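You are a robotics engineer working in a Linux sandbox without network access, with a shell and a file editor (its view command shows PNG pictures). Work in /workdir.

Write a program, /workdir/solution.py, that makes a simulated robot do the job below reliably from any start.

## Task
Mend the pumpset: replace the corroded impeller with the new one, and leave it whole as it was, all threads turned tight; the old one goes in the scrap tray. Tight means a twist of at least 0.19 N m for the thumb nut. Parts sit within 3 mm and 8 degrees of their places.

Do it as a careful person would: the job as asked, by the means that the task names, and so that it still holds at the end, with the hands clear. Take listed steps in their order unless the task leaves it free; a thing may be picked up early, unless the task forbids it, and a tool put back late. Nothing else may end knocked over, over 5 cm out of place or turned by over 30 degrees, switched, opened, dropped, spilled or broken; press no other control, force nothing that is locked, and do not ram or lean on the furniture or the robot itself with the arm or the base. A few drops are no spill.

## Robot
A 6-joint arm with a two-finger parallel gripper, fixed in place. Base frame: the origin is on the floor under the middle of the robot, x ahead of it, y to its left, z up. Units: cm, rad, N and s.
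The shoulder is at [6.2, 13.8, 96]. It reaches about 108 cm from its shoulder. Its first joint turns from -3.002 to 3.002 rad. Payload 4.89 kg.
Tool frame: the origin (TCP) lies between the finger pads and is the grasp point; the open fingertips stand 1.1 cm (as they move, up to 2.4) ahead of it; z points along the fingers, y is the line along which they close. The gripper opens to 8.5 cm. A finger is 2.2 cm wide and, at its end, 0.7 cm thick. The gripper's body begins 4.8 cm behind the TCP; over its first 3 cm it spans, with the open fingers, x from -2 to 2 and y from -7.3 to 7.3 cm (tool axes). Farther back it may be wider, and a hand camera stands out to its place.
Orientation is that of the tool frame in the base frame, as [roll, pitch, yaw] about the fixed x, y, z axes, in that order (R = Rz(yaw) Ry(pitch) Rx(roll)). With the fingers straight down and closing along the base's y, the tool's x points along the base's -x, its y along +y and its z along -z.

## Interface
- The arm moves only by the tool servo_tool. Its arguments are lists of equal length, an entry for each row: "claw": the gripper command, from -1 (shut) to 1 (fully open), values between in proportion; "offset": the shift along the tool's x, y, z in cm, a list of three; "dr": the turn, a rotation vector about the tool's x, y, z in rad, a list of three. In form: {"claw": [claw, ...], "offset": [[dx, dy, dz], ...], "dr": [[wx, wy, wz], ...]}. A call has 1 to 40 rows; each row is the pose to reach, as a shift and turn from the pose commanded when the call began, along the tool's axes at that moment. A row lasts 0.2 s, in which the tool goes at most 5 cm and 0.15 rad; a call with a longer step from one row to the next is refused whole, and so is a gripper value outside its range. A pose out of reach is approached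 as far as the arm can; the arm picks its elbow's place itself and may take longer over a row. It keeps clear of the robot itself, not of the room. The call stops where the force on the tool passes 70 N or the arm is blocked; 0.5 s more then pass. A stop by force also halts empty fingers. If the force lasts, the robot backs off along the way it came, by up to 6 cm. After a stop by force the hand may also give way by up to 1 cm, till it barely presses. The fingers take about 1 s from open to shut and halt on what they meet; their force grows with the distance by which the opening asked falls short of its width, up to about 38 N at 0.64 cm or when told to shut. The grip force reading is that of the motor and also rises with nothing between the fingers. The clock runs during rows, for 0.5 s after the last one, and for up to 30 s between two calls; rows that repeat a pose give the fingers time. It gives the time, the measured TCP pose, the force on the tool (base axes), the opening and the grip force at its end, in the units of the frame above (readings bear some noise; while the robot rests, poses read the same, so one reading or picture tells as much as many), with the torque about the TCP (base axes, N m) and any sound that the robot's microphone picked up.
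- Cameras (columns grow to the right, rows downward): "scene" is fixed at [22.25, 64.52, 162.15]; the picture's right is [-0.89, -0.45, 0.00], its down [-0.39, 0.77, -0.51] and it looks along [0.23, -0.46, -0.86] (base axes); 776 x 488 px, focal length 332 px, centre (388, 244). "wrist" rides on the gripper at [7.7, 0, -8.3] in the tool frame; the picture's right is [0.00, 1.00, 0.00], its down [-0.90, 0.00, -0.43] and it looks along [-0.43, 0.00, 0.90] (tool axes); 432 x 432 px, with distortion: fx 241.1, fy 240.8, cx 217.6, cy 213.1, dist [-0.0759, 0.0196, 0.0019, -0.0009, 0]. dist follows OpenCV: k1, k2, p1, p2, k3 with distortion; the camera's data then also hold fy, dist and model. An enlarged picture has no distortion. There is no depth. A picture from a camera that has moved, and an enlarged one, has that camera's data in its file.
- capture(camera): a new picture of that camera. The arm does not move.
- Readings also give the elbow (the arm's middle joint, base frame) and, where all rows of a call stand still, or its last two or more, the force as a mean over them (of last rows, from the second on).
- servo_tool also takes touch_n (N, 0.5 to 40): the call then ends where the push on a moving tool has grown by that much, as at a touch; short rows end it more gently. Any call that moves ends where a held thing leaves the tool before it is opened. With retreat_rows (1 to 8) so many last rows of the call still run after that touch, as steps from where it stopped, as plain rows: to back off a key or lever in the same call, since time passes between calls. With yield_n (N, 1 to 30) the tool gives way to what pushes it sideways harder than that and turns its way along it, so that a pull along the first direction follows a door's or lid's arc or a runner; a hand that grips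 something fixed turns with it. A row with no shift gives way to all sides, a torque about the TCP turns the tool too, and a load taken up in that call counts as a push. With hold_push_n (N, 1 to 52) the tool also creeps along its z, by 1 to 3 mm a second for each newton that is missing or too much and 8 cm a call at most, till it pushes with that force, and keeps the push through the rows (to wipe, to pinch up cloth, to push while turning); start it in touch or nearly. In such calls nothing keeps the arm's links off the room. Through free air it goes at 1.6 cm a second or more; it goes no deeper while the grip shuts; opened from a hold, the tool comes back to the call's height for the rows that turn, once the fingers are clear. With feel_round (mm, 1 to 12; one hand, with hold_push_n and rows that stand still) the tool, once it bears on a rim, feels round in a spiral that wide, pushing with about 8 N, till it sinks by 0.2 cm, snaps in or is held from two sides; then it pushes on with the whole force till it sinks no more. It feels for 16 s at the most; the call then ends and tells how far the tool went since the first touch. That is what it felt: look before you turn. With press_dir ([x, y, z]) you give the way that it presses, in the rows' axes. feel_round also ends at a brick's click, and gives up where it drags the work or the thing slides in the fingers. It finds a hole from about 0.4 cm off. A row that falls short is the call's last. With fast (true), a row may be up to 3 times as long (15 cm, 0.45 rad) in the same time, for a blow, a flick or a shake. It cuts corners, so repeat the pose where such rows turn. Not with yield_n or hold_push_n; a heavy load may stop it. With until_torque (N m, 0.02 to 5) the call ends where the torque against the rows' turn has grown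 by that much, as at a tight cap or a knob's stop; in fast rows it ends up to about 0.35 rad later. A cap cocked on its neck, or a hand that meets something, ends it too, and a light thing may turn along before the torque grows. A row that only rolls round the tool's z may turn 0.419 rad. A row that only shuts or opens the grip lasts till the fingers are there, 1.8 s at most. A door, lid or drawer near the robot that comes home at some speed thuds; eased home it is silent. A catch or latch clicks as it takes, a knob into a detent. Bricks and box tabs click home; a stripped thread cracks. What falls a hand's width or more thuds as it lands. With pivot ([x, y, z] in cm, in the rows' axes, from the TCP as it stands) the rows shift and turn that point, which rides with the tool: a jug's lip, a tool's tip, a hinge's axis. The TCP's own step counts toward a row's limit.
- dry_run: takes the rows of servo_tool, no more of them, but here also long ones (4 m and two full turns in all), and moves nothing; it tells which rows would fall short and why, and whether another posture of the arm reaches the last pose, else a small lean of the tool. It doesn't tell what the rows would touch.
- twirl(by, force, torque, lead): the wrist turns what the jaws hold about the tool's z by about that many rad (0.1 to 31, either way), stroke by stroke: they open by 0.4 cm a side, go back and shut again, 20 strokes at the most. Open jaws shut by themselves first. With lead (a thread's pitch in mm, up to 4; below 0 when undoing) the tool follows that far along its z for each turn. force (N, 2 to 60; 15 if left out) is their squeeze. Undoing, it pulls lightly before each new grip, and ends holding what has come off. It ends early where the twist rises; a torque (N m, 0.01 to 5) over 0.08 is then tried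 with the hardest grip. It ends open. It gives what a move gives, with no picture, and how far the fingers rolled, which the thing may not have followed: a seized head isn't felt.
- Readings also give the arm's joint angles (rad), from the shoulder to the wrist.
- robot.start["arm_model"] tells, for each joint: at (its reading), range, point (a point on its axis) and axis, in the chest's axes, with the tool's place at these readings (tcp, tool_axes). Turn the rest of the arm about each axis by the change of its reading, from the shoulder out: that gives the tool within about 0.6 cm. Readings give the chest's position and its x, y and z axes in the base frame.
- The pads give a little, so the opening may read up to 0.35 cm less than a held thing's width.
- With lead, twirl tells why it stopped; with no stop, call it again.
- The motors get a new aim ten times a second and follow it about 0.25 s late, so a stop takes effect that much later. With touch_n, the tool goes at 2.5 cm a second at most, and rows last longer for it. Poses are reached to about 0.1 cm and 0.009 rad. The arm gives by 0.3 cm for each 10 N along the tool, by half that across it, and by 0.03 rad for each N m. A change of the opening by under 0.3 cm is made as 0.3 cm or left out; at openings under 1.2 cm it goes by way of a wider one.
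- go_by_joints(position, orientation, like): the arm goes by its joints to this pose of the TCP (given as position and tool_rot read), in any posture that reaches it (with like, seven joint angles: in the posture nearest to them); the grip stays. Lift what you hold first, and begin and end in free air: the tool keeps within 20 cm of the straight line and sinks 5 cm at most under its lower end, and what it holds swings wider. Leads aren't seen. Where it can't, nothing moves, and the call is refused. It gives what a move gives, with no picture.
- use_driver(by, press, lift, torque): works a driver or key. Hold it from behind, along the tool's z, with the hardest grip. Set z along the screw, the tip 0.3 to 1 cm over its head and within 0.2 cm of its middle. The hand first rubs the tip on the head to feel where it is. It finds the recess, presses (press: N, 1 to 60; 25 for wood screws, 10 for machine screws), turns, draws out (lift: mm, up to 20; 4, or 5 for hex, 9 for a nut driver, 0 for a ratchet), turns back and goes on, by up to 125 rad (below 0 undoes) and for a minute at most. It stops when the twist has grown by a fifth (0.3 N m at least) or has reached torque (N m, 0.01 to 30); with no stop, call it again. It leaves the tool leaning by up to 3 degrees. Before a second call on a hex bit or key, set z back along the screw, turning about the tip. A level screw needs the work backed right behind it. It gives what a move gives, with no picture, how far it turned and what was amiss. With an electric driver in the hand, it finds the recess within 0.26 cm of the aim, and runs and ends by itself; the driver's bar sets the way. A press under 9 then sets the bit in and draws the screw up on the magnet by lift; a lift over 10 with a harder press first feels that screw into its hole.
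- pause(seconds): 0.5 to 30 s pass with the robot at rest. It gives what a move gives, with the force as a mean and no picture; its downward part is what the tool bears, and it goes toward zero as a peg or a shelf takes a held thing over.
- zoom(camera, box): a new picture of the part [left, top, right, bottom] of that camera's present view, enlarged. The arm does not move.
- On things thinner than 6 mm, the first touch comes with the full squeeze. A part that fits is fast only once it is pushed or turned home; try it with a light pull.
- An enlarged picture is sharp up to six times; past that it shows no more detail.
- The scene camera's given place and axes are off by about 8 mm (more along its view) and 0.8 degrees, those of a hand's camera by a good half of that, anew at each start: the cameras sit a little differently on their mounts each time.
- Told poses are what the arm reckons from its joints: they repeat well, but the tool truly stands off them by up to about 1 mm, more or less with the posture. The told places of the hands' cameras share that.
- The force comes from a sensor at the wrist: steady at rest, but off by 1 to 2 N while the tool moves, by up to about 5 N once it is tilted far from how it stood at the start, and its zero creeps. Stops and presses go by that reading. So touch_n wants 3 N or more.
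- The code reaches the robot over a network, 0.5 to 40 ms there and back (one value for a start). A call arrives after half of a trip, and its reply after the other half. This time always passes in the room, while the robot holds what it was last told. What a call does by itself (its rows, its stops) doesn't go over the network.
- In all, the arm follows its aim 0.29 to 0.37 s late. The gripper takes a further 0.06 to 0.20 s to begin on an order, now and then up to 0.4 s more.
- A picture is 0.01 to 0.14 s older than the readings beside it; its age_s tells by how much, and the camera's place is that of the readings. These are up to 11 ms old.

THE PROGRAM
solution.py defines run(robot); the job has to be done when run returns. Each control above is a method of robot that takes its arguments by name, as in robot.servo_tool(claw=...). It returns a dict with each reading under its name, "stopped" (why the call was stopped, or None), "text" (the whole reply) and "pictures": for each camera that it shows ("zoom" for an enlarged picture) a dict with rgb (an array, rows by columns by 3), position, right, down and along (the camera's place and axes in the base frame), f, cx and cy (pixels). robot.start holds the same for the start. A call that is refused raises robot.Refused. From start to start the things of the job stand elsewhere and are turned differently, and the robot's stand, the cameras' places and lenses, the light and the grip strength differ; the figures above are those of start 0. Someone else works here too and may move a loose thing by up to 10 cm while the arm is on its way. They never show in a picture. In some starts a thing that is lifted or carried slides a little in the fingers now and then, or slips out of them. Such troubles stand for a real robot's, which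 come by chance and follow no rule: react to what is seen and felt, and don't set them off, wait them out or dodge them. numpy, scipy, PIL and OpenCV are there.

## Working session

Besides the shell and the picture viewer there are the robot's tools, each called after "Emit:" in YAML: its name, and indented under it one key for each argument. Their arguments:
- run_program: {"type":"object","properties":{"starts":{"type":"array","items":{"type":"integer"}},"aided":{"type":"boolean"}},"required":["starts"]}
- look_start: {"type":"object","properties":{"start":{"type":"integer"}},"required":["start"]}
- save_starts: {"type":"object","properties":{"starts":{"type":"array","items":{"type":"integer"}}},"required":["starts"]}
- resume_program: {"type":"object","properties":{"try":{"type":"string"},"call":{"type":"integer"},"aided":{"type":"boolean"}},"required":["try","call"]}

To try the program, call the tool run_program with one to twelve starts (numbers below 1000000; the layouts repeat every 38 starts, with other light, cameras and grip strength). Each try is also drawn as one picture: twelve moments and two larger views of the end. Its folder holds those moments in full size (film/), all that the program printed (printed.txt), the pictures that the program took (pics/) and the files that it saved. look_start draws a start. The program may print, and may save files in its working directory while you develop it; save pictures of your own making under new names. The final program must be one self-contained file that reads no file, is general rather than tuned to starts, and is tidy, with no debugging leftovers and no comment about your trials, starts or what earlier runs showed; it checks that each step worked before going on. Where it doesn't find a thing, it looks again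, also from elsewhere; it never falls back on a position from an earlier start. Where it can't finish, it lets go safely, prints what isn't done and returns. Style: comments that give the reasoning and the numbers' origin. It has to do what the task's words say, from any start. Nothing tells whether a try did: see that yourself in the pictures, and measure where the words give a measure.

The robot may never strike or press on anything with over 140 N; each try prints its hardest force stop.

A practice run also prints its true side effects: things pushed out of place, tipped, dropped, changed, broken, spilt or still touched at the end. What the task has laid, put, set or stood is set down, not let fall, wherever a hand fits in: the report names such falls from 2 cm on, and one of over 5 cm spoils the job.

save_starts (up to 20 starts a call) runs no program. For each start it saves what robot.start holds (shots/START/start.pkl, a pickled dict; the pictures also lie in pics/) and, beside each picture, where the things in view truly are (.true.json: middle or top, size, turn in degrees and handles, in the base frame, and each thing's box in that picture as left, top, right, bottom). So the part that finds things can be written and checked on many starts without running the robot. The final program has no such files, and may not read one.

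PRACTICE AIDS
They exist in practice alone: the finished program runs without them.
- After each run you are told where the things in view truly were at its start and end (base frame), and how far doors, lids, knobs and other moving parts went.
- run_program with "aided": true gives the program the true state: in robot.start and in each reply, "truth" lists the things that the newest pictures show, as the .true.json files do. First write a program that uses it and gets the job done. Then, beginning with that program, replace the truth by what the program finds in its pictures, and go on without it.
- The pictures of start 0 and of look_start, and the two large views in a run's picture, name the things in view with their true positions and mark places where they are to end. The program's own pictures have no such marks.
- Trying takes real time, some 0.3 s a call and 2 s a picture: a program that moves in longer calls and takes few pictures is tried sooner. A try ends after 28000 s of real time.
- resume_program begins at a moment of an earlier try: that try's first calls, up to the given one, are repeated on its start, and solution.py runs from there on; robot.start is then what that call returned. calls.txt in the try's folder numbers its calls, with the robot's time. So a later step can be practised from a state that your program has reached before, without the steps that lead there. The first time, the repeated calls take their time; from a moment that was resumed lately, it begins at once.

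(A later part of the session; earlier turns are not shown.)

```bash
cd /workdir; wc -l dev/*.py; cat dev/core.py | sed -n 1,520p
```

```text
    42 dev/base.py
    18 dev/col.py
    23 dev/col2.py
  1193 dev/core.py
  1048 dev/core_v1.py
    10 dev/data.py
    56 dev/dbg.py
    69 dev/exp_drop.py
     9 dev/g.py
     2 dev/head0.py
     9 dev/mont.py
     9 dev/pm.py
    16 dev/summ.py
     9 dev/t1.py
    15 dev/t2.py
    30 dev/t3.py
    27 dev/t4.py
     9 dev/t5.py
     6 dev/t6.py
    20 dev/t7.py
    28 dev/t_rec.py
    70 dev/tail.py
   249 dev/vis.py
    16 dev/wire.py
  2983 total
"""Mend the pumpset: swap its corroded impeller for the new one.

The pump stands upright on a bench. Three thumb nuts hold its cover down on three studs, and under
the cover the impeller is a push fit on a square shaft. The program

  1. finds the pump, calibrates the hand camera on it and finds the new impeller and free bench,
  2. undoes the nuts, lifts the cover and parks them on the bench,
  3. pulls the old impeller and sets it down in the scrap tray,
  4. presses the new one home, puts the cover back, runs the nuts on and tightens them.

Things are found roughly by colour and then exactly by fitting their outlines to the picture, also
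while they are in the fingers. A step that fails is tried again from a fresh look.
Units: cm, rad, N and N m.
"""
import copy

import cv2
import numpy as np
from scipy.spatial.transform import Rotation

UP = np.array([0.0, 0.0, 1.0])
FLAT = np.array([1.0, 1.0, 0.0])


class Mishap(Exception):
    """A step went wrong in a way that a new try may mend."""


# ---------------------------------------------------------------------------------------- geometry

def turn(rotvec):
    return Rotation.from_rotvec(rotvec).as_matrix()


def unit(v):
    return v / np.linalg.norm(v, axis=-1, keepdims=True)


def apart(a, b):
    """Level distance between points."""
    return np.linalg.norm((a - b) * FLAT, axis=-1)


def wrap(angle):
    return (angle + np.pi) % (2 * np.pi) - np.pi


def ramp(value, low, high):
    return np.clip((value - low) / (high - low), 0, 1)


def tipping(a, b):
    """The smallest turn, as a rotation vector, that takes direction a to direction b."""
    axis = np.cross(a, b)
    sine = np.linalg.norm(axis)
    return axis / max(sine, 1e-9) * np.arctan2(sine, a @ b)


def circle(radius, z=0.0, count=24, phase=0.0):
    a = phase + np.arange(count) * 2 * np.pi / count
    return np.c_[radius * np.cos(a), radius * np.sin(a), np.full(count, z)]


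def disc(radius, z=0.0):
    return np.vstack([circle(radius * share, z, count) for share, count in ((0.3, 4), (0.6, 8), (0.85, 14))])


def grid(half, step):
    line = np.arange(-round(half / step), round(half / step) + 1) * step
    x, y = np.meshgrid(line, line)
    return np.c_[x.ravel(), y.ravel(), np.zeros(x.size)]


class Pose:
    """A place p and axes R. Calling it takes points from its own frame to the outer one."""

    def __init__(self, p, R=np.eye(3)):
        self.p, self.R = np.array(p, float), np.array(R, float)

    def __call__(self, points):
        return points @ self.R.T + self.p

    def __matmul__(self, other):
        return Pose(self(other.p), self.R @ other.R)

    def inv(self):
        return Pose(-self.R.T @ self.p, self.R.T)

    def moved(self, shift=(0, 0, 0), rotvec=(0, 0, 0)):
        return Pose(self.p + shift, turn(rotvec) @ self.R)

    def spun(self, angle):
        """Turned about its own z."""
        return Pose(self.p, self.R @ turn(UP * angle))

    def at(self, z):
        return Pose(self.p * FLAT + UP * z, self.R)

    def level(self):
        """Stood upright by the smallest turn."""
        return self.moved(rotvec=tipping(self.R[:, 2], UP))

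    @property
    def lean(self):
        """The angle between its z and the plumb line, whichever way up."""
        return np.arccos(min(1.0, abs(self.R[2, 2])))


# A solid is a row (x, y, radius, foot, top, half length, half width): an upright cylinder or box.

def cylinder(radius, foot, top, at=(0, 0)):
    return [at[0], at[1], radius, foot, top, 0, 0]


def box(half_x, half_y, foot, top, at=(0, 0)):
    return [at[0], at[1], 0, foot, top, half_x, half_y]


def corners(solid):
    x, y, radius, foot, top, half_x, half_y = solid
    out = circle(1, phase=0.01)
    return np.vstack([out * radius + np.sign(out) * [half_x, half_y, 0] + [x, y, z] for z in (foot, top)])


def gaps(points, solids):
    """The distance from each point to the nearest of the solids."""
    beyond = np.maximum(np.abs(points[:, None, :2] - solids[:, :2]) - solids[:, 5:], 0)
    out = np.linalg.norm(beyond, axis=2) - solids[:, 2]
    over = np.maximum(points[:, 2:] - solids[:, 4], solids[:, 3] - points[:, 2:])
    return np.where((out > 0) & (over > 0), np.hypot(out, over), np.maximum(out, over)).min(1)


# ---------------------------------------------------------------------------------------- the things
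# Sizes are measured from enlarged pictures. A part's frame is the middle of its foot; the pump's is the
# middle of the flange that the cover lies on, with x toward the stud over the terminal box.

STUDS = circle(4.7, 0, 3)
PLATE_TOP, BOSS_TOP = 0.7, 2.35  # of the cover
STUD_TOP = 1.9                   # over the flange
FLANGE = 16.2                    # over the bench
PITCH = 0.1                      # of the studs' right-hand thread
THREAD = 0.62                    # a nut rises this far before it is off: 6.2 turns
SHAFT_TOP = 2.0                  # over the impeller's seat; the fit is tight over the last 1.3
TRAY = np.array([7.0, 5.5, 0.0])  # half its outer length and width
TRAY_FLOOR, TRAY_RIM = 0.4, 2.5
TALL = 27.0                      # the tallest thing on the bench is a standing leaflet

# Motor, casing (its top a little low, as the fingers reach into its mouth), terminal box, ports and studs.
PUMP = np.array([cylinder(5.0, -FLANGE, -2.2), cylinder(5.8, -2.4, -0.2), box(1.4, 2.5, -11, -5.4, (5.7, 0)),
                 box(1.8, 3.4, -2.5, 0, (-6.7, 0)), *[cylinder(0.3, 0, STUD_TOP, stud) for stud in STUDS]])
# The base plate and its four bolts.
BASE = np.array([box(7, 7, -FLANGE, 0.6 - FLANGE),
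                 *[cylinder(0.6, -FLANGE, 1.0 - FLANGE, bolt) for bolt in circle(8.2, 0, 4, np.pi / 4)]])
# Floor and walls, from the floor's top.
TRAY_SOLIDS = np.array([box(*TRAY[:2], -TRAY_FLOOR, -0.1),
                        *[box(0.3, TRAY[1], 0, TRAY_RIM - TRAY_FLOOR, (s * (TRAY[0] - 0.3), 0)) for s in (1, -1)],
                        *[box(TRAY[0], 0.3, 0, TRAY_RIM - TRAY_FLOOR, (0, s * (TRAY[1] - 0.3))) for s in (1, -1)]])

# An edge shows: always, where its wall faces the camera, where it doesn't, or where the sight grazes it.
ALWAYS, NEAR, FAR, GRAZED = 0, 1, -1, 2


def ring(radius, z, count, side=ALWAYS, at=(0, 0, 0), phase=0.0):
    """Points of a round edge, as rows of place, outward direction and side."""
    out = circle(1, 0, count, phase)
    return np.c_[out * radius + UP * z + at, out, np.full(count, side)]


def flanks(radius, foot, top):
    return np.vstack([ring(radius, z, 72, GRAZED) for z in np.linspace(foot + 0.2, top - 0.2, 5)])


def square(width, z):
    return np.array([[*((out / 2 + np.cross(UP, out) * share) * width + UP * z), *out, ALWAYS]
                     for out in circle(1, 0, 4) for share in np.linspace(-0.4, 0.4, 12)])


class Shape:
    """The edges of a thing as seen from above and from beneath, and the cylinders that can hide them."""

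    def __init__(self, solids, above, beneath=None):
        self.solids, self.above, self.beneath = np.array(solids, float), np.vstack(above), np.vstack(beneath or above)

    def plus(self, other, places):
        return Shape(np.vstack([self.solids] + [other.solids + [x, y, 0, z, z, 0, 0] for x, y, z in places]),
                     [self.above] + [other.above + [x, y, z, 0, 0, 0, 0] for x, y, z in places])

    def outline(self, view, pose):
        """The edge points that the camera sees, their pixels, and the edge's normal in the picture."""
        eye = pose.inv()(view.camera().p)
        edges = self.above if eye[2] > 0 else self.beneath
        facing = np.sum(unit((eye - edges[:, :3]) * FLAT) * edges[:, 3:6], 1)
        edges = edges[np.where(edges[:, 6] == GRAZED, np.abs(facing) < np.pi / 72, edges[:, 6] * facing >= 0)]
        for x, y, radius, foot, top, _, _ in self.solids:
            # Within the cylinder's height, how near to its axis does the line of sight pass?
            sight = eye - edges[:, :3]
            low, high = np.sort(np.clip(([[foot], [top]] - edges[:, 2]) / sight[:, 2], 0, 1), 0)
            axis, flat = [x, y] - edges[:, :2], sight[:, :2]
            nearest = np.clip(np.sum(axis * flat, 1) / (np.sum(flat * flat, 1) + 1e-9), low, high)
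            miss = np.linalg.norm(axis - nearest[:, None] * flat, axis=1)
            edges = edges[(high - low < 1e-3) | (miss > radius - 0.05)]
        points, tangent = edges[:, :3], np.where(edges[:, 6:] == GRAZED, UP, np.cross(UP, edges[:, 3:6]))
        px = view.project(pose(points))
        along = unit(view.project(pose(points + 0.01 * tangent)) - px)
        return points, px, along[:, ::-1] * [1, -1]


class Part:
    """A loose part, and where it is believed to be. Each kind tells:

    shape  its edges
    core   points inside it that show its colour from every side
    body   its solids
    holds  where the fingers can take it, the proper knob first: (height, width, lowest the fingertips may go)
    folds  it looks and fits the same after 1 / folds of a turn
    seeds  how many tries within that turn a fit needs to lock onto its holes or vanes"""

    def __init__(self, name, colour):
        self.name, self.colour = name, colour
        self.hull = np.vstack([corners(solid) for solid in self.body])
        self.radius, self.width = self.body[:, 2].max(), self.holds[0][1]
        self.pose = self.seat = None
        self.grip = None  # its pose in the tool's frame while it is held

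    def stands(self, pose):
        """The poses in which the part lies just as in this one, least turned from its present one first."""
        poses = [pose.spun(2 * np.pi * k / self.folds) for k in range(self.folds)]
        return poses if self.pose is None else sorted(poses, key=lambda p: -p.R[:, 0] @ self.pose.R[:, 0])

    def resting(self, R, point):
        """The pose with axes R in which it touches the level of point, its middle right over that."""
        return Pose(point * FLAT - MIDDLE @ R.T * FLAT + UP * (point[2] - np.min(self.hull @ R[2])), R)

    def bottom(self):
        return self.pose(self.hull)[:, 2].min()


MIDDLE = 1.2 * UP  # all three kinds are 2.4 high


class Nut(Part):
    """A black twelve-sided knob on a brass collar."""
    shape = Shape([cylinder(1.26, 1.2, 2.4), cylinder(0.75, 0, 1.2)],
                  [ring(1.27, 2.4, 36), ring(1.26, 1.2, 36), ring(0.3, 2.4, 20), ring(0.75, 0, 24), ring(0.3, 0, 20),
                   flanks(1.26, 1.2, 2.4), flanks(0.75, 0, 1.2)])
    core, body = circle(1.0, 1.8), shape.solids
    holds, folds, seeds = [(1.8, 2.5, None)], 12, 1


class Cover(Part):
    """A plate with three holes and a boss, which is hollow from beneath."""
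    bare = Shape([cylinder(5.7, 0, 0.57), cylinder(1.67, 1.0, 2.2)],
                 [ring(5.79, 0.57, 96, FAR), ring(1.5, BOSS_TOP, 32), ring(1.67, 1.0, 32, NEAR)])
    shape = Shape(bare.solids,
                  [bare.above, ring(5.68, PLATE_TOP, 96, NEAR), *[ring(0.34, PLATE_TOP, 24, at=s) for s in STUDS]],
                  [ring(5.79, 0, 96), ring(1.25, 0, 32), *[ring(0.34, 0, 24, at=s) for s in STUDS]])
    core, body = circle(2.3, 0.35), np.array([cylinder(5.8, 0, PLATE_TOP), cylinder(1.67, 0, BOSS_TOP)])
    holds, folds, seeds = [(1.7, 3.3, 1.05)], 3, 24


class Impeller(Part):
    """A disc with 36 vanes, a hub and a square bore."""
    shape = Shape([cylinder(2.3, 0, 0.8), cylinder(1.1, 1.0, 2.3)],
                  [square(0.86, 2.4), ring(1.0, 2.4, 32), ring(1.1, 1.0, 32, NEAR), ring(1.25, 0.8, 32, NEAR),
                   ring(2.35, 0.8, 36, phase=np.pi / 36), ring(2.95, 0.8, 36)],
                  [square(0.86, 0), ring(2.35, 0, 36, phase=np.pi / 36), ring(2.95, 0, 36)])
    core, body = circle(1.8, 0.4), np.array([cylinder(2.95, 0, 0.8), cylinder(1.1, 0, 2.4)])
    holds, folds, seeds = [(1.7, 2.2, 1.05), (0.4, 5.9, None)], 4, 18


CLOSED_PUMP = Cover.bare.plus(Nut.shape, STUDS + UP * PLATE_TOP)
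# Every way that a round part can lie, about 15 degrees apart.
ATTITUDES = [turn(UP * heading) @ turn([0, tilt, 0]) for tilt in np.linspace(0, np.pi, 13)
             for heading in np.linspace(0, 2 * np.pi, max(1, round(20 * np.sin(tilt))), endpoint=False)]


# ---------------------------------------------------------------------------------------- seeing

def tip_length(opening):
    """How far the fingertips stand ahead of the TCP: they swing on an arc, from 1.1 open to 2.4 shut."""
    return np.sqrt(5.7 ** 2 - (opening / 2 - 0.6) ** 2) - 3.29


class View:
    """A picture with its camera.

    mount is the camera's offset from its told pose: shift, then turn. wood is the bench's colour, which is
    the reference for the light; an enlarged picture has to be told it."""

    def __init__(self, picture, mount, wood=None):
        self.told = Pose(picture["position"], np.c_[picture["right"], picture["down"], picture["along"]])
        self.focal = np.array([picture["f"], picture.get("fy", picture["f"])])
        self.centre = np.array([picture["cx"], picture["cy"]])
        self.dist = np.array(picture.get("dist", np.zeros(5)))
        self.mount = mount
        # In logarithms, edges and hues are the same in light and in shade; 12 keeps the grain of blacks down.
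        self.log = np.log(cv2.GaussianBlur(picture["rgb"].astype(np.float32), (0, 0), 0.8) + 12)
        self.seen = np.zeros(self.log.shape[:2], np.uint8)
        self.seen[2:-2, 2:-2] = 1
        r, g, b = np.moveaxis(self.log, 2, 0)
        warm, yellow = r - b, 2 * g - r - b
        plain = (warm > 0.2) & (warm < 0.9) & (r - g < 0.42) & (g > 4.1)
        self.wood = wood or [np.median(c[plain] if plain.any() else c) for c in (warm, yellow, g)]
        warmer, yellower, lighter = warm - self.wood[0], yellow - self.wood[1], g - self.wood[2]
        like_wood = (np.abs(warmer) < 0.33) & (np.abs(yellower) < 0.16) & (lighter > -0.8)
        # How well, from 0 to 1, each pixel matches a colour. Black is glossy: its hue counts more than its shade.
        self.colours = {"blue": ramp(-warm, 0.35, 0.7),
                        "red": ramp(r - g, 0.5, 0.75),
                        "green": ramp(g - r, 0.1, 0.25) * ramp(g - b, 0.0, 0.1),
                        "brass": ramp(yellower, 0.06, 0.22) * ramp(warm, -0.05, 0.1),
                        "black": ramp(-lighter, -0.15, 0.1) * ramp(-np.abs(warmer + 0.55), -0.4, -0.22),
                        "wood": cv2.medianBlur(like_wood.astype(np.uint8), 5)}  # without the planks' seams

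    def camera(self, mount=None):
        mount = self.mount if mount is None else mount
        return self.told @ Pose(mount[:3], turn(mount[3:]))

    def project(self, points, mount=None):
        q = self.camera(mount).inv()(points)
        xy = q[..., :2] / np.maximum(q[..., 2:], 0.01)
        if self.dist.any():
            k1, k2, p1, p2, k3 = self.dist
            x, y = np.clip(xy[..., 0], -3, 3), np.clip(xy[..., 1], -3, 3)
            r2 = np.minimum(x * x + y * y, 2.5)  # the lens model holds only as far as the picture's corners
            k = 1 + r2 * (k1 + r2 * (k2 + r2 * k3))
            xy = np.stack([x * k + 2 * p1 * x * y + p2 * (r2 + 2 * x * x),
                           y * k + 2 * p2 * x * y + p1 * (r2 + 2 * y * y)], -1)
        return xy * self.focal + self.centre

    def scale(self, points):
        """Pixels per cm at these points."""
        return self.focal[0] / np.maximum(self.camera().inv()(points)[..., 2], 1.0)

    @staticmethod
    def read(image, px):
        col = np.clip(px[..., 0] + 0.5, 0, image.shape[1] - 1).astype(int)
        row = np.clip(px[..., 1] + 0.5, 0, image.shape[0] - 1).astype(int)
        return image[row, col]

    def paint(self, image, points, value):
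        if np.all(self.camera().inv()(points)[:, 2] > 1):
            cv2.fillConvexPoly(image, cv2.convexHull(self.project(points).round().astype(np.int32)), value)

    def without(self, hulls):
        """The same view with these things, given by their corners, left out."""
        view = copy.copy(self)
        view.seen = self.seen.copy()
        for points in hulls:
            view.paint(view.seen, points, 0)
        return view

    def hide_hand(self, tool, opening):
        """Leaves out the pixels that show the gripper's pads, links and palm."""
        y, tip = opening / 2 - 0.03, tip_length(opening) + 0.05
        pad = [(x, y + out, z) for x in (-1.15, 1.15) for out in (0, 0.9) for z in (tip, tip - 4)]
        link = [(x, y + out, z) for x in (-1.9, 1.9)
                for out, z in ((0.6, tip - 2.4), (1.6, tip - 2.4), (0.2, -6), (5.5, -6))]
        palm = [(x, out, -5.0) for x in (-4, 2) for out in (0, 6)]
        for points in (pad, link, palm):
            for side in (1, -1):
                self.paint(self.seen, tool(np.array(points) * [1, side, 1]), 0)

    def share(self, colour, points):
        """How much of a set of points shows a colour. Some may be hidden, but not most."""
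        px = self.project(points)
        seen = self.read(self.seen, px)
        matches = np.sum(self.read(self.colours[colour], px) * seen, -1)
        return matches / np.maximum(seen.sum(-1), 0.7 * seen.shape[-1])

    def spots(self, template, places, yaws=(0.0,), least=0.3, count=4):
        """The best few distinct poses for a template of (points, colour, weight), with their scores."""
        places = places[self.read(self.seen, self.project(places)) > 0]
        scores = np.array([sum(weight * self.share(colour, places[:, None] + points @ turn(UP * yaw).T)
                               for points, colour, weight in template) for yaw in yaws])
        found, size = [], np.linalg.norm(template[0][0][:, :2], axis=1).max()
        while len(found) < count and scores.size and scores.max() > least:
            k, i = np.unravel_index(scores.argmax(), scores.shape)
            # The scores have a flat top, so take its middle.
            top = (scores[k] > scores[k, i] - 0.03) & (apart(places, places[i]) < size)
            found.append((scores[k, i], Pose(places[top].mean(0)).spun(yaws[k])))
            scores[:, apart(places, places[i]) < 1.5 * size] = 0
        return found

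    def room(self, points, ignore=None):
        """How far each point is at least from anything, judged by the bench or tray that shows behind it.

        It is negative where neither shows. The part to be ignored counts as bench."""
        bare = self.colours["wood"] | (self.colours["red"] > 0.5)
        if ignore:
            self.paint(bare, ignore.pose(MIDDLE + (ignore.hull - MIDDLE) * (1 + 0.6 / ignore.radius)), 1)
        bare &= self.seen
        depth = cv2.distanceTransform(bare, cv2.DIST_L2, 5) - cv2.distanceTransform(1 - bare, cv2.DIST_L2, 5)
        px = self.project(points)
        return np.where(self.read(self.seen, px), self.read(depth, px) / self.scale(points), -99)

    def edges(self, px, normal, reach):
        """Along each normal, the distance in pixels to the likeliest edge, its strength, and if it is in sight."""
        steps = np.arange(-np.ceil(2 * reach) - 2, np.ceil(2 * reach) + 3) / 2
        line = px[:, None] + steps[:, None] * normal[:, None]
        along = normal[:, None, ::-1] * [1, -1]
        profile = np.mean([cv2.remap(self.log, (line + s * along).astype(np.float32), None, cv2.INTER_LINEAR)
                           for s in (-1.5, 0, 1.5)], 0)
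        slope = np.linalg.norm(profile[:, 2:] - profile[:, :-2], axis=2)
        before, here, after, steps = slope[:, :-2], slope[:, 1:-1], slope[:, 2:], steps[2:-2]
        merit = np.sqrt(here) * (here >= before) * (here > after) * np.exp(-(steps / reach) ** 2)
        best = np.arange(len(px)), merit.argmax(1)
        vertex = (before - after)[best] / np.minimum((before - 2 * here + after)[best], -1e-6) / 4
        return (steps[best[1]] + np.clip(vertex, -0.25, 0.25), here[best] * (merit[best] > 0),
                self.read(self.seen, line).all(1))


def fit(shape, pose, views, spread, mount_spread=(0,) * 6, reach=0.3):
    """Fits a shape's outline to the views by robust least squares, seeking edges from reach down to 0.06 cm.

    spread tells how far the pose may be off (x, y, z and turns about them; 0 is fixed), and mount_spread
    the same for the views' common mount, which is then corrected in place.
    Returns the support, which is the share of the outline that lies on an edge, and the pose."""
    sigma = np.r_[spread, mount_spread].astype(float)
    free, x, mount = np.flatnonzero(sigma), np.zeros(12), views[0].mount.copy()
    for reach in np.geomspace(reach, 0.06, 3 + int(8 * reach)):
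        now, rows = pose.moved(x[:3], x[3:6]), []
        for view in views:
            points, px, normal = shape.outline(view, now)
            scale = view.scale(now.p)
            miss, strength, seen = view.edges(px, normal, max(2.0, reach * scale))
            slopes = [np.sum((view.project(pose.moved(y[:3], y[3:6])(points), mount + y[6:]) - px) * normal, 1) / 1e-4
                      for y in x + 1e-4 * np.eye(12)[free]]
            rows.append(np.c_[ramp(strength, 0.025, 0.07), miss / scale, np.transpose(slopes) / scale][seen])
        rows = np.vstack(rows)
        if len(rows) < 30:
            return 0.0, now
        weight, miss, J, step = rows[:, 0], rows[:, 1], rows[:, 2:], np.zeros(len(free))
        for _ in range(6):
            w = weight / (1 + (2.5 * (miss - J @ step) / reach) ** 2) / 0.1 ** 2  # neighbours err alike: 0.1 cm each
            step = np.linalg.solve(J.T * w @ J + np.diag(sigma[free] ** -2.0),
                                   J.T @ (w * miss) - x[free] / sigma[free] ** 2)
        x[free] += step
        views[0].mount[:] = mount + x[6:]
    return float(np.mean(weight * (np.abs(miss - J @ step) < 0.045))), pose.moved(x[:3], x[3:6])


def best_fit(shape, poses, view, spread):
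    return max((fit(shape, pose, [view], spread) for pose in poses), key=lambda result: result[0])


def rough_poses(part, view, point, reach):
    """Slides a part's outline, in every attitude, over the picture round a point of the surface under it.

    Returns the poses in which the most of it lies on edges that run its way and its core shows its colour."""
    shrink = min(1.0, 8 / view.scale(point))  # 8 pixels a cm: an attitude's step moves the outline by one or two
    log, colour, seen = (cv2.resize(image.astype(np.float32), None, fx=shrink, fy=shrink, interpolation=cv2.INTER_AREA)
                         for image in (view.log, view.colours[part.colour], view.seen))
    dx, dy = (cv2.Sobel(log, cv2.CV_32F, *order) / 4 for order in ((1, 0), (0, 1)))
    slope = np.sqrt(np.sum(dx * dx + dy * dy, 2)) + 1e-6
    layers = [ramp(slope, 0.03, 0.25) * (np.linalg.norm(dx * c + dy * s, axis=2) / slope) ** 4
              for c, s, _ in circle(1, 0, 16)[:8]]
    layers = [cv2.GaussianBlur(cv2.dilate(layer, np.ones((3, 3))), (0, 0), 0.7) for layer in layers] + [colour]
    n = int(reach * shrink * view.scale(point))
    layers = np.pad(np.array(layers, np.float32) * (seen > 0.99), ((0, 0), (n, n), (n, n)))
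    shifted = np.lib.stride_tricks.sliding_window_view(layers, (2 * n + 1, 2 * n + 1), (1, 2))

    def mean(layer, px):
        col, row = np.clip(px * shrink, 0, np.array(seen.shape[::-1]) - 1).astype(int).T
        return shifted[layer, row, col].mean(0)

    found, eye = [], view.camera()
    for R in ATTITUDES:
        pose = part.resting(R, point)
        _, px, normal = part.shape.outline(view, pose)
        way = np.round(np.arctan2(normal[:, 1], normal[:, 0]) * 8 / np.pi).astype(int) % 8
        scores = mean(way, px) + 0.3 * mean(8, view.project(pose(part.core)))
        shift = (np.array(np.unravel_index(scores.argmax(), scores.shape))[::-1] - n) / shrink
        # Swung about the camera, the part looks the same; then it goes along the sight back onto the surface.
        old = pose(MIDDLE) - eye.p
        new = eye.R @ np.append((view.project(pose(MIDDLE)) + shift - view.centre) / view.focal, 1)
        R = turn(tipping(old, new)) @ R
        middle = eye.p + new / new[2] * (part.resting(R, point)(MIDDLE)[2] - eye.p[2])
        found.append((scores.max(), Pose(middle - R @ MIDDLE, R)))
    return [pose for _, pose in sorted(found, key=lambda result: -result[0])[:12]]


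SURE = 0.7  # support: a true fit has 0.8 to 1


def recognise(part, view, guesses):
    """The pose near one of the guesses that fits the part best, or None if none fits it in outline and colour."""
    spread = [0.5, 0.5, 1.0, 0.12, 0.12, 0.12]
    fits = sorted((fit(part.shape, guess, [view], spread) for guess in guesses), key=lambda result: -result[0])
    spins = 2 * np.pi * np.arange(part.seeds) / part.seeds / part.folds
    support, pose = best_fit(part.shape, [pose.spun(spin) for _, pose in fits[:2] for spin in spins], view, spread)
    return part.stands(pose)[0] if support > SURE and view.share(part.colour, pose(part.core)) > 0.45 else None


# ---------------------------------------------------------------------------------------- the arm

class Arm:
    """Moves in the base frame, and raises Mishap when a move is blocked or the load is lost."""

    def __init__(self, robot):
        self.robot, self.state = robot, robot.start
        self.shoulder = np.add(robot.start["chest position"], robot.start["arm_model"]["point"][0])
        self.aim, self.claw, self.held = self.pose, 1.0, None

    @property
    def pose(self):
        return Pose(self.state["position"], Rotation.from_euler("xyz", self.state["tool_rot"]).as_matrix())

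    @property
    def opening(self):
        return self.state["gripper_width"]

    def posture(self, tool):
        """For a tool pose: the first joint, the last joint, the spare reach, and the corners of the wrist.

        By the arm model the wrist runs 24.2 back from the TCP, 10 inward and 12.8 to the right to the
        forearm's end, and upper arm and forearm are together 81.7 long."""
        corner = tool.p - 24.2 * tool.R[:, 2]
        dx, dy, _ = corner - self.shoulder
        swing = np.arctan2(dy, dx) - np.arcsin(min(1.0, 12.8 / np.hypot(dx, dy)))
        left = np.array([-np.sin(swing), np.cos(swing), 0])
```

```bash
cd /workdir; sed -n 520,1193p dev/core.py | head -330
```

```text
        left = np.array([-np.sin(swing), np.cos(swing), 0])
        inward = unit(np.cross(left, tool.R[:, 2]))
        end = corner + 10 * inward - 12.8 * left
        roll = np.arctan2(-tool.R[:, 1] @ inward, tool.R[:, 0] @ inward)
        return swing, roll, 81.7 - np.linalg.norm(end - self.shoulder), np.array([corner, corner + 10 * inward, end])

    def reaches(self, tool):
        _, roll, spare, _ = self.posture(tool)
        return spare > 0.3 and abs(roll) < 2.9  # the last joint ends at 3.05

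    def down(self, p, roll=0.0):
        """The tool straight down at p with the last joint at roll; at 0 the camera is on the robot's side."""
        tool = Pose(p, np.diag([-1.0, 1.0, -1.0]))
        return tool.spun(roll - self.posture(tool)[1])

    def raised(self, tool, z):
        """The pose lifted to z at least, and drawn toward the robot as far as that height asks."""
        tool = tool.at(max(z, tool.p[2]))
        while self.posture(tool)[2] < 0.3 and apart(tool.p, self.shoulder) > 40:
            tool = tool.moved(0.2 * unit((self.shoulder - tool.p) * FLAT))
        return tool

    def send(self, offsets, turns, claws=None, **stop):
        """One servo call; tells whether it ended early at the touch or twist that was asked for."""
        self.state = self.robot.servo_tool(claw=claws or [self.claw] * len(offsets), offset=np.array(offsets).tolist(),
                                           dr=np.array(turns).tolist(), **stop)
        stopped = self.state["stopped"]
        self.aim = self.pose if stopped else self.aim @ Pose(offsets[-1], turn(turns[-1]))
        if self.held and self.opening < self.held.width - 1.2:
            part, self.held = self.held, None
            part.pose = Pose(self.aim.p, part.pose.R).level()
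            raise Mishap(f"the {part.name} slipped out of the fingers")
        if stopped and not stop:
            raise Mishap(f"the arm was stopped: {stopped}")
        return bool(stopped)

    def move(self, goal, step=3.5, touch=None):
        """Goes straight to goal at step cm a row, or till the force has grown by touch; tells if it has."""
        start = self.aim
        lean = tipping(start.R[:, 2], goal.R[:, 2])
        rest = (turn(lean) @ start.R).T @ goal.R
        twist = np.arctan2(rest[1, 0], rest[0, 0])
        # Of the two ways round, take the one on which the last joint stays within its range.
        (swing0, roll0, *_), (swing1, roll1, *_) = self.posture(start), self.posture(goal)
        twist += 2 * np.pi * round((roll1 - roll0 - wrap(swing1 - swing0) - twist) / (2 * np.pi))
        angle = np.linalg.norm(lean) + abs(twist)
        rows = int(max(np.linalg.norm(goal.p - start.p) / step, angle / 0.14)) + 1
        shares = np.r_[np.arange(1, rows + 1) / rows, 1, 1]  # the arm lags by two rows
        path = [start.moved((goal.p - start.p) * s, lean * s).spun(twist * s) for s in shares]
        size = 40 if angle < 3 else 20  # a rotation vector tells no more than half a turn
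        for first in range(0, len(path), size):
            steps = [self.aim.inv() @ pose for pose in path[first:first + size]]
            if self.send([s.p for s in steps], [Rotation.from_matrix(s.R).as_rotvec() for s in steps],
                         **({"touch_n": touch} if touch else {})):
                return True
        return False

    def settle(self, goal):
        """Goes to goal in free air and takes out what error the readings still show."""
        self.move(goal)
        self.aim = self.pose
        if np.linalg.norm(self.aim.p - goal.p) > 0.03:
            self.move(goal)

    def open(self, width):
        self.held, self.claw = None, width / 4.25 - 1
        self.send([np.zeros(3)] * 2, [np.zeros(3)] * 2)

    def shut(self):
        self.open(0.0)

    def stroke(self, width, roll, feed=0.0, rate=0.41, torque=None):
        """Sets the fingers, then rolls the last joint to roll while going feed along the tool.

        Tells whether the twist grew by torque on the way. Rows that only roll may turn 0.419 rad."""
        self.claw = width / 4.25 - 1
        angle = roll - self.posture(self.aim)[1]
        rows = int(abs(angle) / rate) + 1
        shares = np.arange(rows + 1) / rows
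        return self.send(np.outer(shares, UP * feed), np.outer(shares, UP * angle),
                         **({"until_torque": torque} if torque else {}))


def hand_balls(opening):
    """Balls (x, y, z, radius) in the tool's frame that hold the fingers, the gripper and its camera."""
    y, tip = opening / 2, tip_length(opening)
    finger = [(x, y + 0.38, tip - back, 0.42) for x in (-0.7, 0, 0.7) for back in (0.42, 1.2)]
    finger += [(0, y + 0.7, tip - 3, 1.3), (0, y + 1.0, tip - 5.2, 1.6), (0, 2.5 + 0.65 * y, -6.5, 2.0)]
    body = [(0, 0, -8, 3.5), (0, 0, -11.5, 3.9), (4.5, 0, -11, 2.5), (8.5, 0, -10, 3.5)]
    return np.vstack([finger, np.multiply(finger, [1, -1, 1, 1]), body])


# ---------------------------------------------------------------------------------------- the job

SWING = 2.7       # a stroke rolls the last joint from one side to the other by this much
NUT_OPEN = 3.4    # clears the nut's corners (2.6) and still passes the cover's boss
TIGHT = 0.31      # N m: well over the 0.19 asked, and half of the twist at which the fingers slip
TRIES = 5


class Job:
    def __init__(self, robot):
        self.robot, self.arm = robot, Arm(robot)
        self.mount = np.zeros(6)
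        self.first_tool, self.first_view = self.arm.pose, View(robot.start["pictures"]["wrist"], self.mount)
        self.bench = 74.0  # a usual bench height, for the first search; touching the pump gives the true one
        self.pump = None   # the middle of its flange, with x toward a stud
        self.overviews = []
        self.nuts = [Part("thumb nut", "black", NUT, 1.3, 2.5, 0.55, 12) for _ in STUDS]
        self.cover = Part("cover", "blue", COVER, 5.8, 3.3, 1.05, 3)
        self.old = Part("corroded impeller", "green", IMPELLER, 2.95, 2.2, 1.05, 4)
        self.new = Part("new impeller", "brass", IMPELLER, 2.95, 2.2, 1.05, 4)
        self.parts = self.nuts + [self.cover, self.old, self.new]
        self.tray = None

    # ------------------------------------------------------------------ getting about

    @property
    def transit(self):
        """A TCP height at which a held part, even one that has slid, passes over the pump's nuts."""
        return self.bench + FLANGE + 9.2

    def travel(self, goal):
        """Up, across and down."""
        for pose in (self.arm.raised(self.arm.aim, self.transit), self.arm.raised(goal, self.transit), goal):
            step = self.arm.aim.inv() @ pose
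            if np.linalg.norm(step.p) > 0.05 or np.trace(step.R) < 2.9999:
                self.arm.move(pose)

    def hover(self, point, height, roll=0.0):
        """Brings the camera over a point, with the TCP at this height over the bench."""
        place = self.arm.raised(self.arm.down(point * FLAT), self.bench + height).p
        self.travel(self.arm.down(place, roll))

    def obstacles(self, but):
        """The pump and the other parts as upright cylinders (x, y, radius, top)."""
        x, y, z = self.pump.p
        # Its ports and terminal box reach out 8.3 below the flange, its base plate's corners 10.
        solids = [(x, y, 5.8, z), (x, y, 8.3, z - 1.2), (x, y, 10.0, self.bench + 1.5)]
        solids += [(*stud[:2], 0.3, z + STUD_TOP) for stud in self.pump(STUDS)]
        for part in self.parts:
            if part is not but and part.pose is not None:
                solids += [(*part.pose.p[:2], radius, part.pose.p[2] + top) for _, _, radius, _, top in part.shape.solids]
        return np.array(solids)

    def clearance(self, tool, opening, part):
        """The least gap that hand and wrist keep to the bench, pump and other parts on the way down to tool."""
        gaps, balls, solids = [], hand_balls(opening), self.obstacles(part)
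        top = self.arm.raised(tool, self.transit).p
        for share in (0, 0.15, 0.3, 0.6):
            pose = tool.moved((top - tool.p) * share)
            # The wrist and forearm are tubes of radius 4.8 from the gripper's back toward the shoulder.
            corners = np.vstack([pose(-15 * UP), self.arm.posture(pose)[3]])
            corners = np.vstack([corners, corners[-1] + 15 * unit(self.arm.shoulder - corners[-1])])
            tubes = np.vstack([np.linspace(a, b, 4) for a, b in zip(corners, corners[1:])])
            centres, radii = np.vstack([pose(balls[:, :3]), tubes]), np.r_[balls[:, 3], [4.8] * len(tubes)]
            out = np.linalg.norm(centres[:, None, :2] - solids[:, :2], axis=2) - solids[:, 2]
            over = centres[:, 2:] - solids[:, 3]
            gap = np.where((out > 0) & (over > 0), np.hypot(out, over), np.maximum(out, over)).min(1)
            gaps.append(np.min(np.minimum(gap, centres[:, 2] - self.bench) - radii))
        return min(gaps)

    # ------------------------------------------------------------------ looking

    def look(self, at=None, radius=0.0):
        """A picture from the hand camera: whole, or enlarged round a point."""
        if at is None:
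            picture = self.robot.capture(camera="wrist")["pictures"]["wrist"]
        else:
            # The camera rides on the tool, so the first picture's camera tells where the point shows now.
            point, size = (self.first_tool @ self.arm.pose.inv())(at), len(self.first_view.seen)
            half = np.clip(radius * self.first_view.scale(point), size / 12, size / 2)
            middle = np.clip(self.first_view.project(point), half, size - half)
            box = np.r_[middle - half, middle + half].round().astype(int).tolist()
            picture = self.robot.zoom(camera="wrist", box=box)["pictures"]["zoom"]
        view = View(picture, self.mount)
        view.hide_hand(self.arm.pose, self.arm.opening)
        return view

    def look_around(self, near=None):
        """Yields whole pictures: from over a likely place, then from all round the pump."""
        inward = self.arm.down(self.pump.p).R[:, 0]
        aside = np.cross(UP, inward)
        stations = [] if near is None else [(near, 31, 0.0)]
        stations += [(self.pump.p + inward * a + aside * b, height, roll) for a, b, height, roll in (
            (14, 16, 40, 0), (14, -16, 40, 0), (0, 18, 34, 1.6), (0, -18, 34, -1.6), (0, 0, 40, 2.7),
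            (30, 0, 40, 0), (14, 36, 40, 0), (14, -36, 40, 0))]
        for point, height, roll in stations:
            self.hover(point, height, roll)
            view = self.look()
            if self.arm.held:
                part = self.arm.held
                view.paint(view.seen, (self.arm.pose @ part.grip)(circle(part.radius + 0.5, 0.5)), 0)
            yield view

    def examine(self, part, guess, slack=0.35):
        """Fits a part near a guess in an enlarged picture; its pose, or None if it isn't there."""
        view = self.look(guess(UP * 1.2), 1.15 * part.radius + 1 + slack)
        spread = [0.5, 0.5, 0.15, 0.015, 0.015, 0.1 * (part.shape is not NUT)]
        _, pose = best_fit(part.shape, [guess.moved(s) for s in grid(slack, 0.35)], view, spread)
        # Seeds are so close that the cover's holes and the impeller's vanes move by less than their width.
        seeds = {COVER: 24, IMPELLER: 18, NUT: 1}[part.shape]
        support, pose = best_fit(part.shape, [pose.spun(2 * np.pi * k / part.folds / seeds) for k in range(seeds)],
                                 view, spread)
        return part.stands(pose)[0] if support > SURE else None

    def spot(self, part, view):
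        """Seeks a part in a whole picture, on the bench and on top of the pump; True if it is found."""
        template = [(disc(part.radius), part.colour, 1.0), (circle(part.radius + 1.0), part.colour, -1.0)]
        middle = 1.9 if part.shape is NUT else 0.7  # the height at which it is widest
        on_bench = view.camera().p * FLAT + UP * self.bench + grid(45, 0.3 + part.radius / 12)
        on_pump = self.pump.p + UP * (PLATE_TOP if part.shape is NUT else 0) + grid(6, 0.2)
        spots = [spot for places in (on_bench, on_pump) for spot in view.spots(template, places + UP * middle, least=0.2)]
        near = self.pump.p if part.pose is None else part.pose.p
        for _, pose in sorted(spots, key=lambda spot: apart(spot[1].p, near) / 100 - spot[0])[:5]:
            guess = pose.moved(-UP * middle)
            twins = [other for other in self.parts if other is not part and other.colour == part.colour]
            if all(np.linalg.norm(other.pose.p - guess.p) > 1.8 for other in twins):
                found = self.examine(part, guess)
                if found:
                    part.pose = found
                    return True
        return False

    def find(self, part):
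        """Finds a part wherever it is now."""
        for view in self.look_around(None if part.pose is None else part.pose.p):
            if self.spot(part, view):
                return view
        raise Mishap(f"the {part.name} is nowhere to be seen")

    def spot_tray(self, view):
        """Seeks the red scrap tray in a whole picture; True if it is found."""
        border = np.array([p for p in grid(1, 0.25) if np.abs(p).max() == 1])
        template = [(border * (TRAY - 0.6), "red", 0.6), (grid(1, 0.5) * (TRAY - 2), "red", 0.4),
                    (border * (TRAY + 1.2), "red", -1.0)]
        places = view.camera().p * FLAT + UP * (self.bench + TRAY_RIM) + grid(40, 2)
        for _, rough in view.spots([(disc(4), "red", 1.0)], places, least=0.6, count=2):
            for _, pose in view.spots(template, rough.p + grid(4, 0.4), np.arange(0, np.pi, np.pi / 18), 0.7, 1):
                self.tray = pose.at(self.bench + TRAY_FLOOR)
                return True
        return False

    def find_tray(self):
        if not any(map(self.spot_tray, self.look_around(self.tray and self.tray.p))):
            raise Mishap("the scrap tray is nowhere to be seen")

    def inspect(self):
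        """Measures how the held part sits in the fingers; it may have slid, and then mostly downward."""
        part, tool = self.arm.held, self.arm.pose
        guess = tool @ part.grip
        view = self.look(guess(UP * 1.2), 1.15 * part.radius + 1.2)
        spread = [0.12, 0.12, 0.5, 0.015, 0.015, 0.05 * (part.shape is not NUT)]
        support, pose = best_fit(part.shape, [guess.moved(UP * z) for z in (0, -0.3, -0.6, -0.9, -1.2, 0.3, 0.6)],
                                 view, spread)
        if support < SURE:
            raise Mishap(f"the {part.name} is not as it should be in the fingers")
        part.pose, part.grip = pose, tool.inv() @ pose

    def is_seated(self, part, height=0.0, within=0.15):
        """Looks from just over its seat whether the part lies there, height over its final place."""
        self.arm.move(self.arm.raised(self.arm.aim, part.seat.p[2] + 7.5))
        view = self.look(part.seat(UP * 1.2), 1.15 * part.radius + 1.2)
        seat = part.stands(part.seat)[0]
        spread = [0.05, 0.05, 1.0, 0.03, 0.03, 0.05 * (part.shape is not NUT)]
        support, pose = best_fit(part.shape, [seat.moved(UP * z) for z in np.arange(0, 2.1, 0.3)], view, spread)
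        if support > SURE:
            part.pose = pose
        return (support > SURE and apart(pose.p, seat.p) < 0.22 and pose.p[2] < seat.p[2] + height + within
                and pose.lean < 0.08)

    # ------------------------------------------------------------------ finding the pump

    def find_pump(self):
        """Finds the pump roughly: a blue disc, and from the hand also its three black nuts."""
        plate = [(disc(5.8, PLATE_TOP), "blue", 1.0), (circle(8.0, PLATE_TOP), "blue", -0.7)]
        whole = plate + [(np.vstack([disc(1.1, 2.6) + stud for stud in STUDS]), "black", 1.0)]
        places = self.arm.shoulder * FLAT + UP * (self.bench + FLANGE) + grid(100, 1.0)
        places = places[np.abs(apart(places, self.arm.shoulder) - 65) < 35]
        scene = View(self.robot.start["pictures"]["scene"], np.zeros(6))
        stations = [pose.p for _, pose in scene.spots(plate, places, least=0.2, count=3)]
        # Should the scene camera not show it, sweep the hand camera round the robot's front.
        stations += [self.arm.shoulder + turn(UP * a) @ [62, 0, 0] for a in (0.0, 0.7, 1.4, 2.1, -0.7, -1.4)]
        for point in stations:
            self.hover(point, 37)
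            for _, rough in self.look().spots(plate, places, least=0.35, count=2):
                self.hover(rough.p, 32)
                view = self.look()
                for _, pose in view.spots(whole, rough.p + grid(3.5, 0.25), np.arange(0, 2.09, 0.07), 0.9, 1):
                    view = self.look(pose.p, 8.5)
                    support, pose = fit(CLOSED_PUMP, pose, [view], [1, 1, 1.5, 0, 0, 0.1], reach=0.7)
                    if support > 0.5:  # lower than SURE, as the camera isn't calibrated yet
                        return pose
        raise Mishap("the pump is nowhere to be seen")

    def measure_pump(self):
        """Measures the pump to a fraction of a millimetre, and with it the hand camera's true mount.

        Seen with the hand at three rolls, an error in the mount goes round with the hand while the pump
        stays put, so the two can be told apart. Only their heights can't; a touch on the boss gives that."""
        self.mount[:] = 0
        self.arm.open(8.5)
        rough = self.find_pump()
        views, seeming = [self.look(rough.p, 8.5)], []
        for roll in (2.09, -2.09, 0.0):
            self.travel(self.arm.raised(self.arm.down(rough.p, roll), rough.p[2] + 10))
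            views.append(self.look(rough.p, 8.5))
            seeming.append(max((fit(CLOSED_PUMP, rough.moved(s), views[-1:], [1, 1, 1, 0, 0, 0.05], reach=0.6)
                                for s in grid(1.4, 0.7)), key=lambda result: result[0])[1])
        middle = np.mean([pose.p for pose in seeming], 0)
        self.arm.shut()
        self.arm.move(self.arm.down(middle + UP * (BOSS_TOP + tip_length(0) + 2.8)))
        if not self.arm.move(self.arm.aim.moved(-UP * 5.4), step=0.15, touch=4):
            raise Mishap("the cover's boss isn't where it was seen")
        pump = Pose(middle, seeming[-1].R).at(self.arm.pose.p[2] - tip_length(0) - BOSS_TOP)
        self.arm.move(self.arm.aim.moved(UP * 2))
        self.mount[:3] = views[-1].told.R.T @ (pump.p - seeming[-1].p)
        support, pump = fit(CLOSED_PUMP, pump, views, [0.5, 0.5, 0, 0, 0, 0.05], [0.5] * 3 + [0.01] * 3, reach=0.6)
        if support < SURE:
            raise Mishap("the pump can't be measured")
        self.pump, self.bench = pump, pump.p[2] - FLANGE
        self.cover.pose = self.cover.seat = pump
        for nut, stud in zip(self.nuts, STUDS):
            nut.pose = nut.seat = pump @ Pose(stud + UP * PLATE_TOP)

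    def survey(self):
        """Maps the bare bench, and makes sure of the spare and the tray before anything is taken apart."""
        self.arm.open(8.5)
        self.overviews = []
        for view in self.look_around():
```

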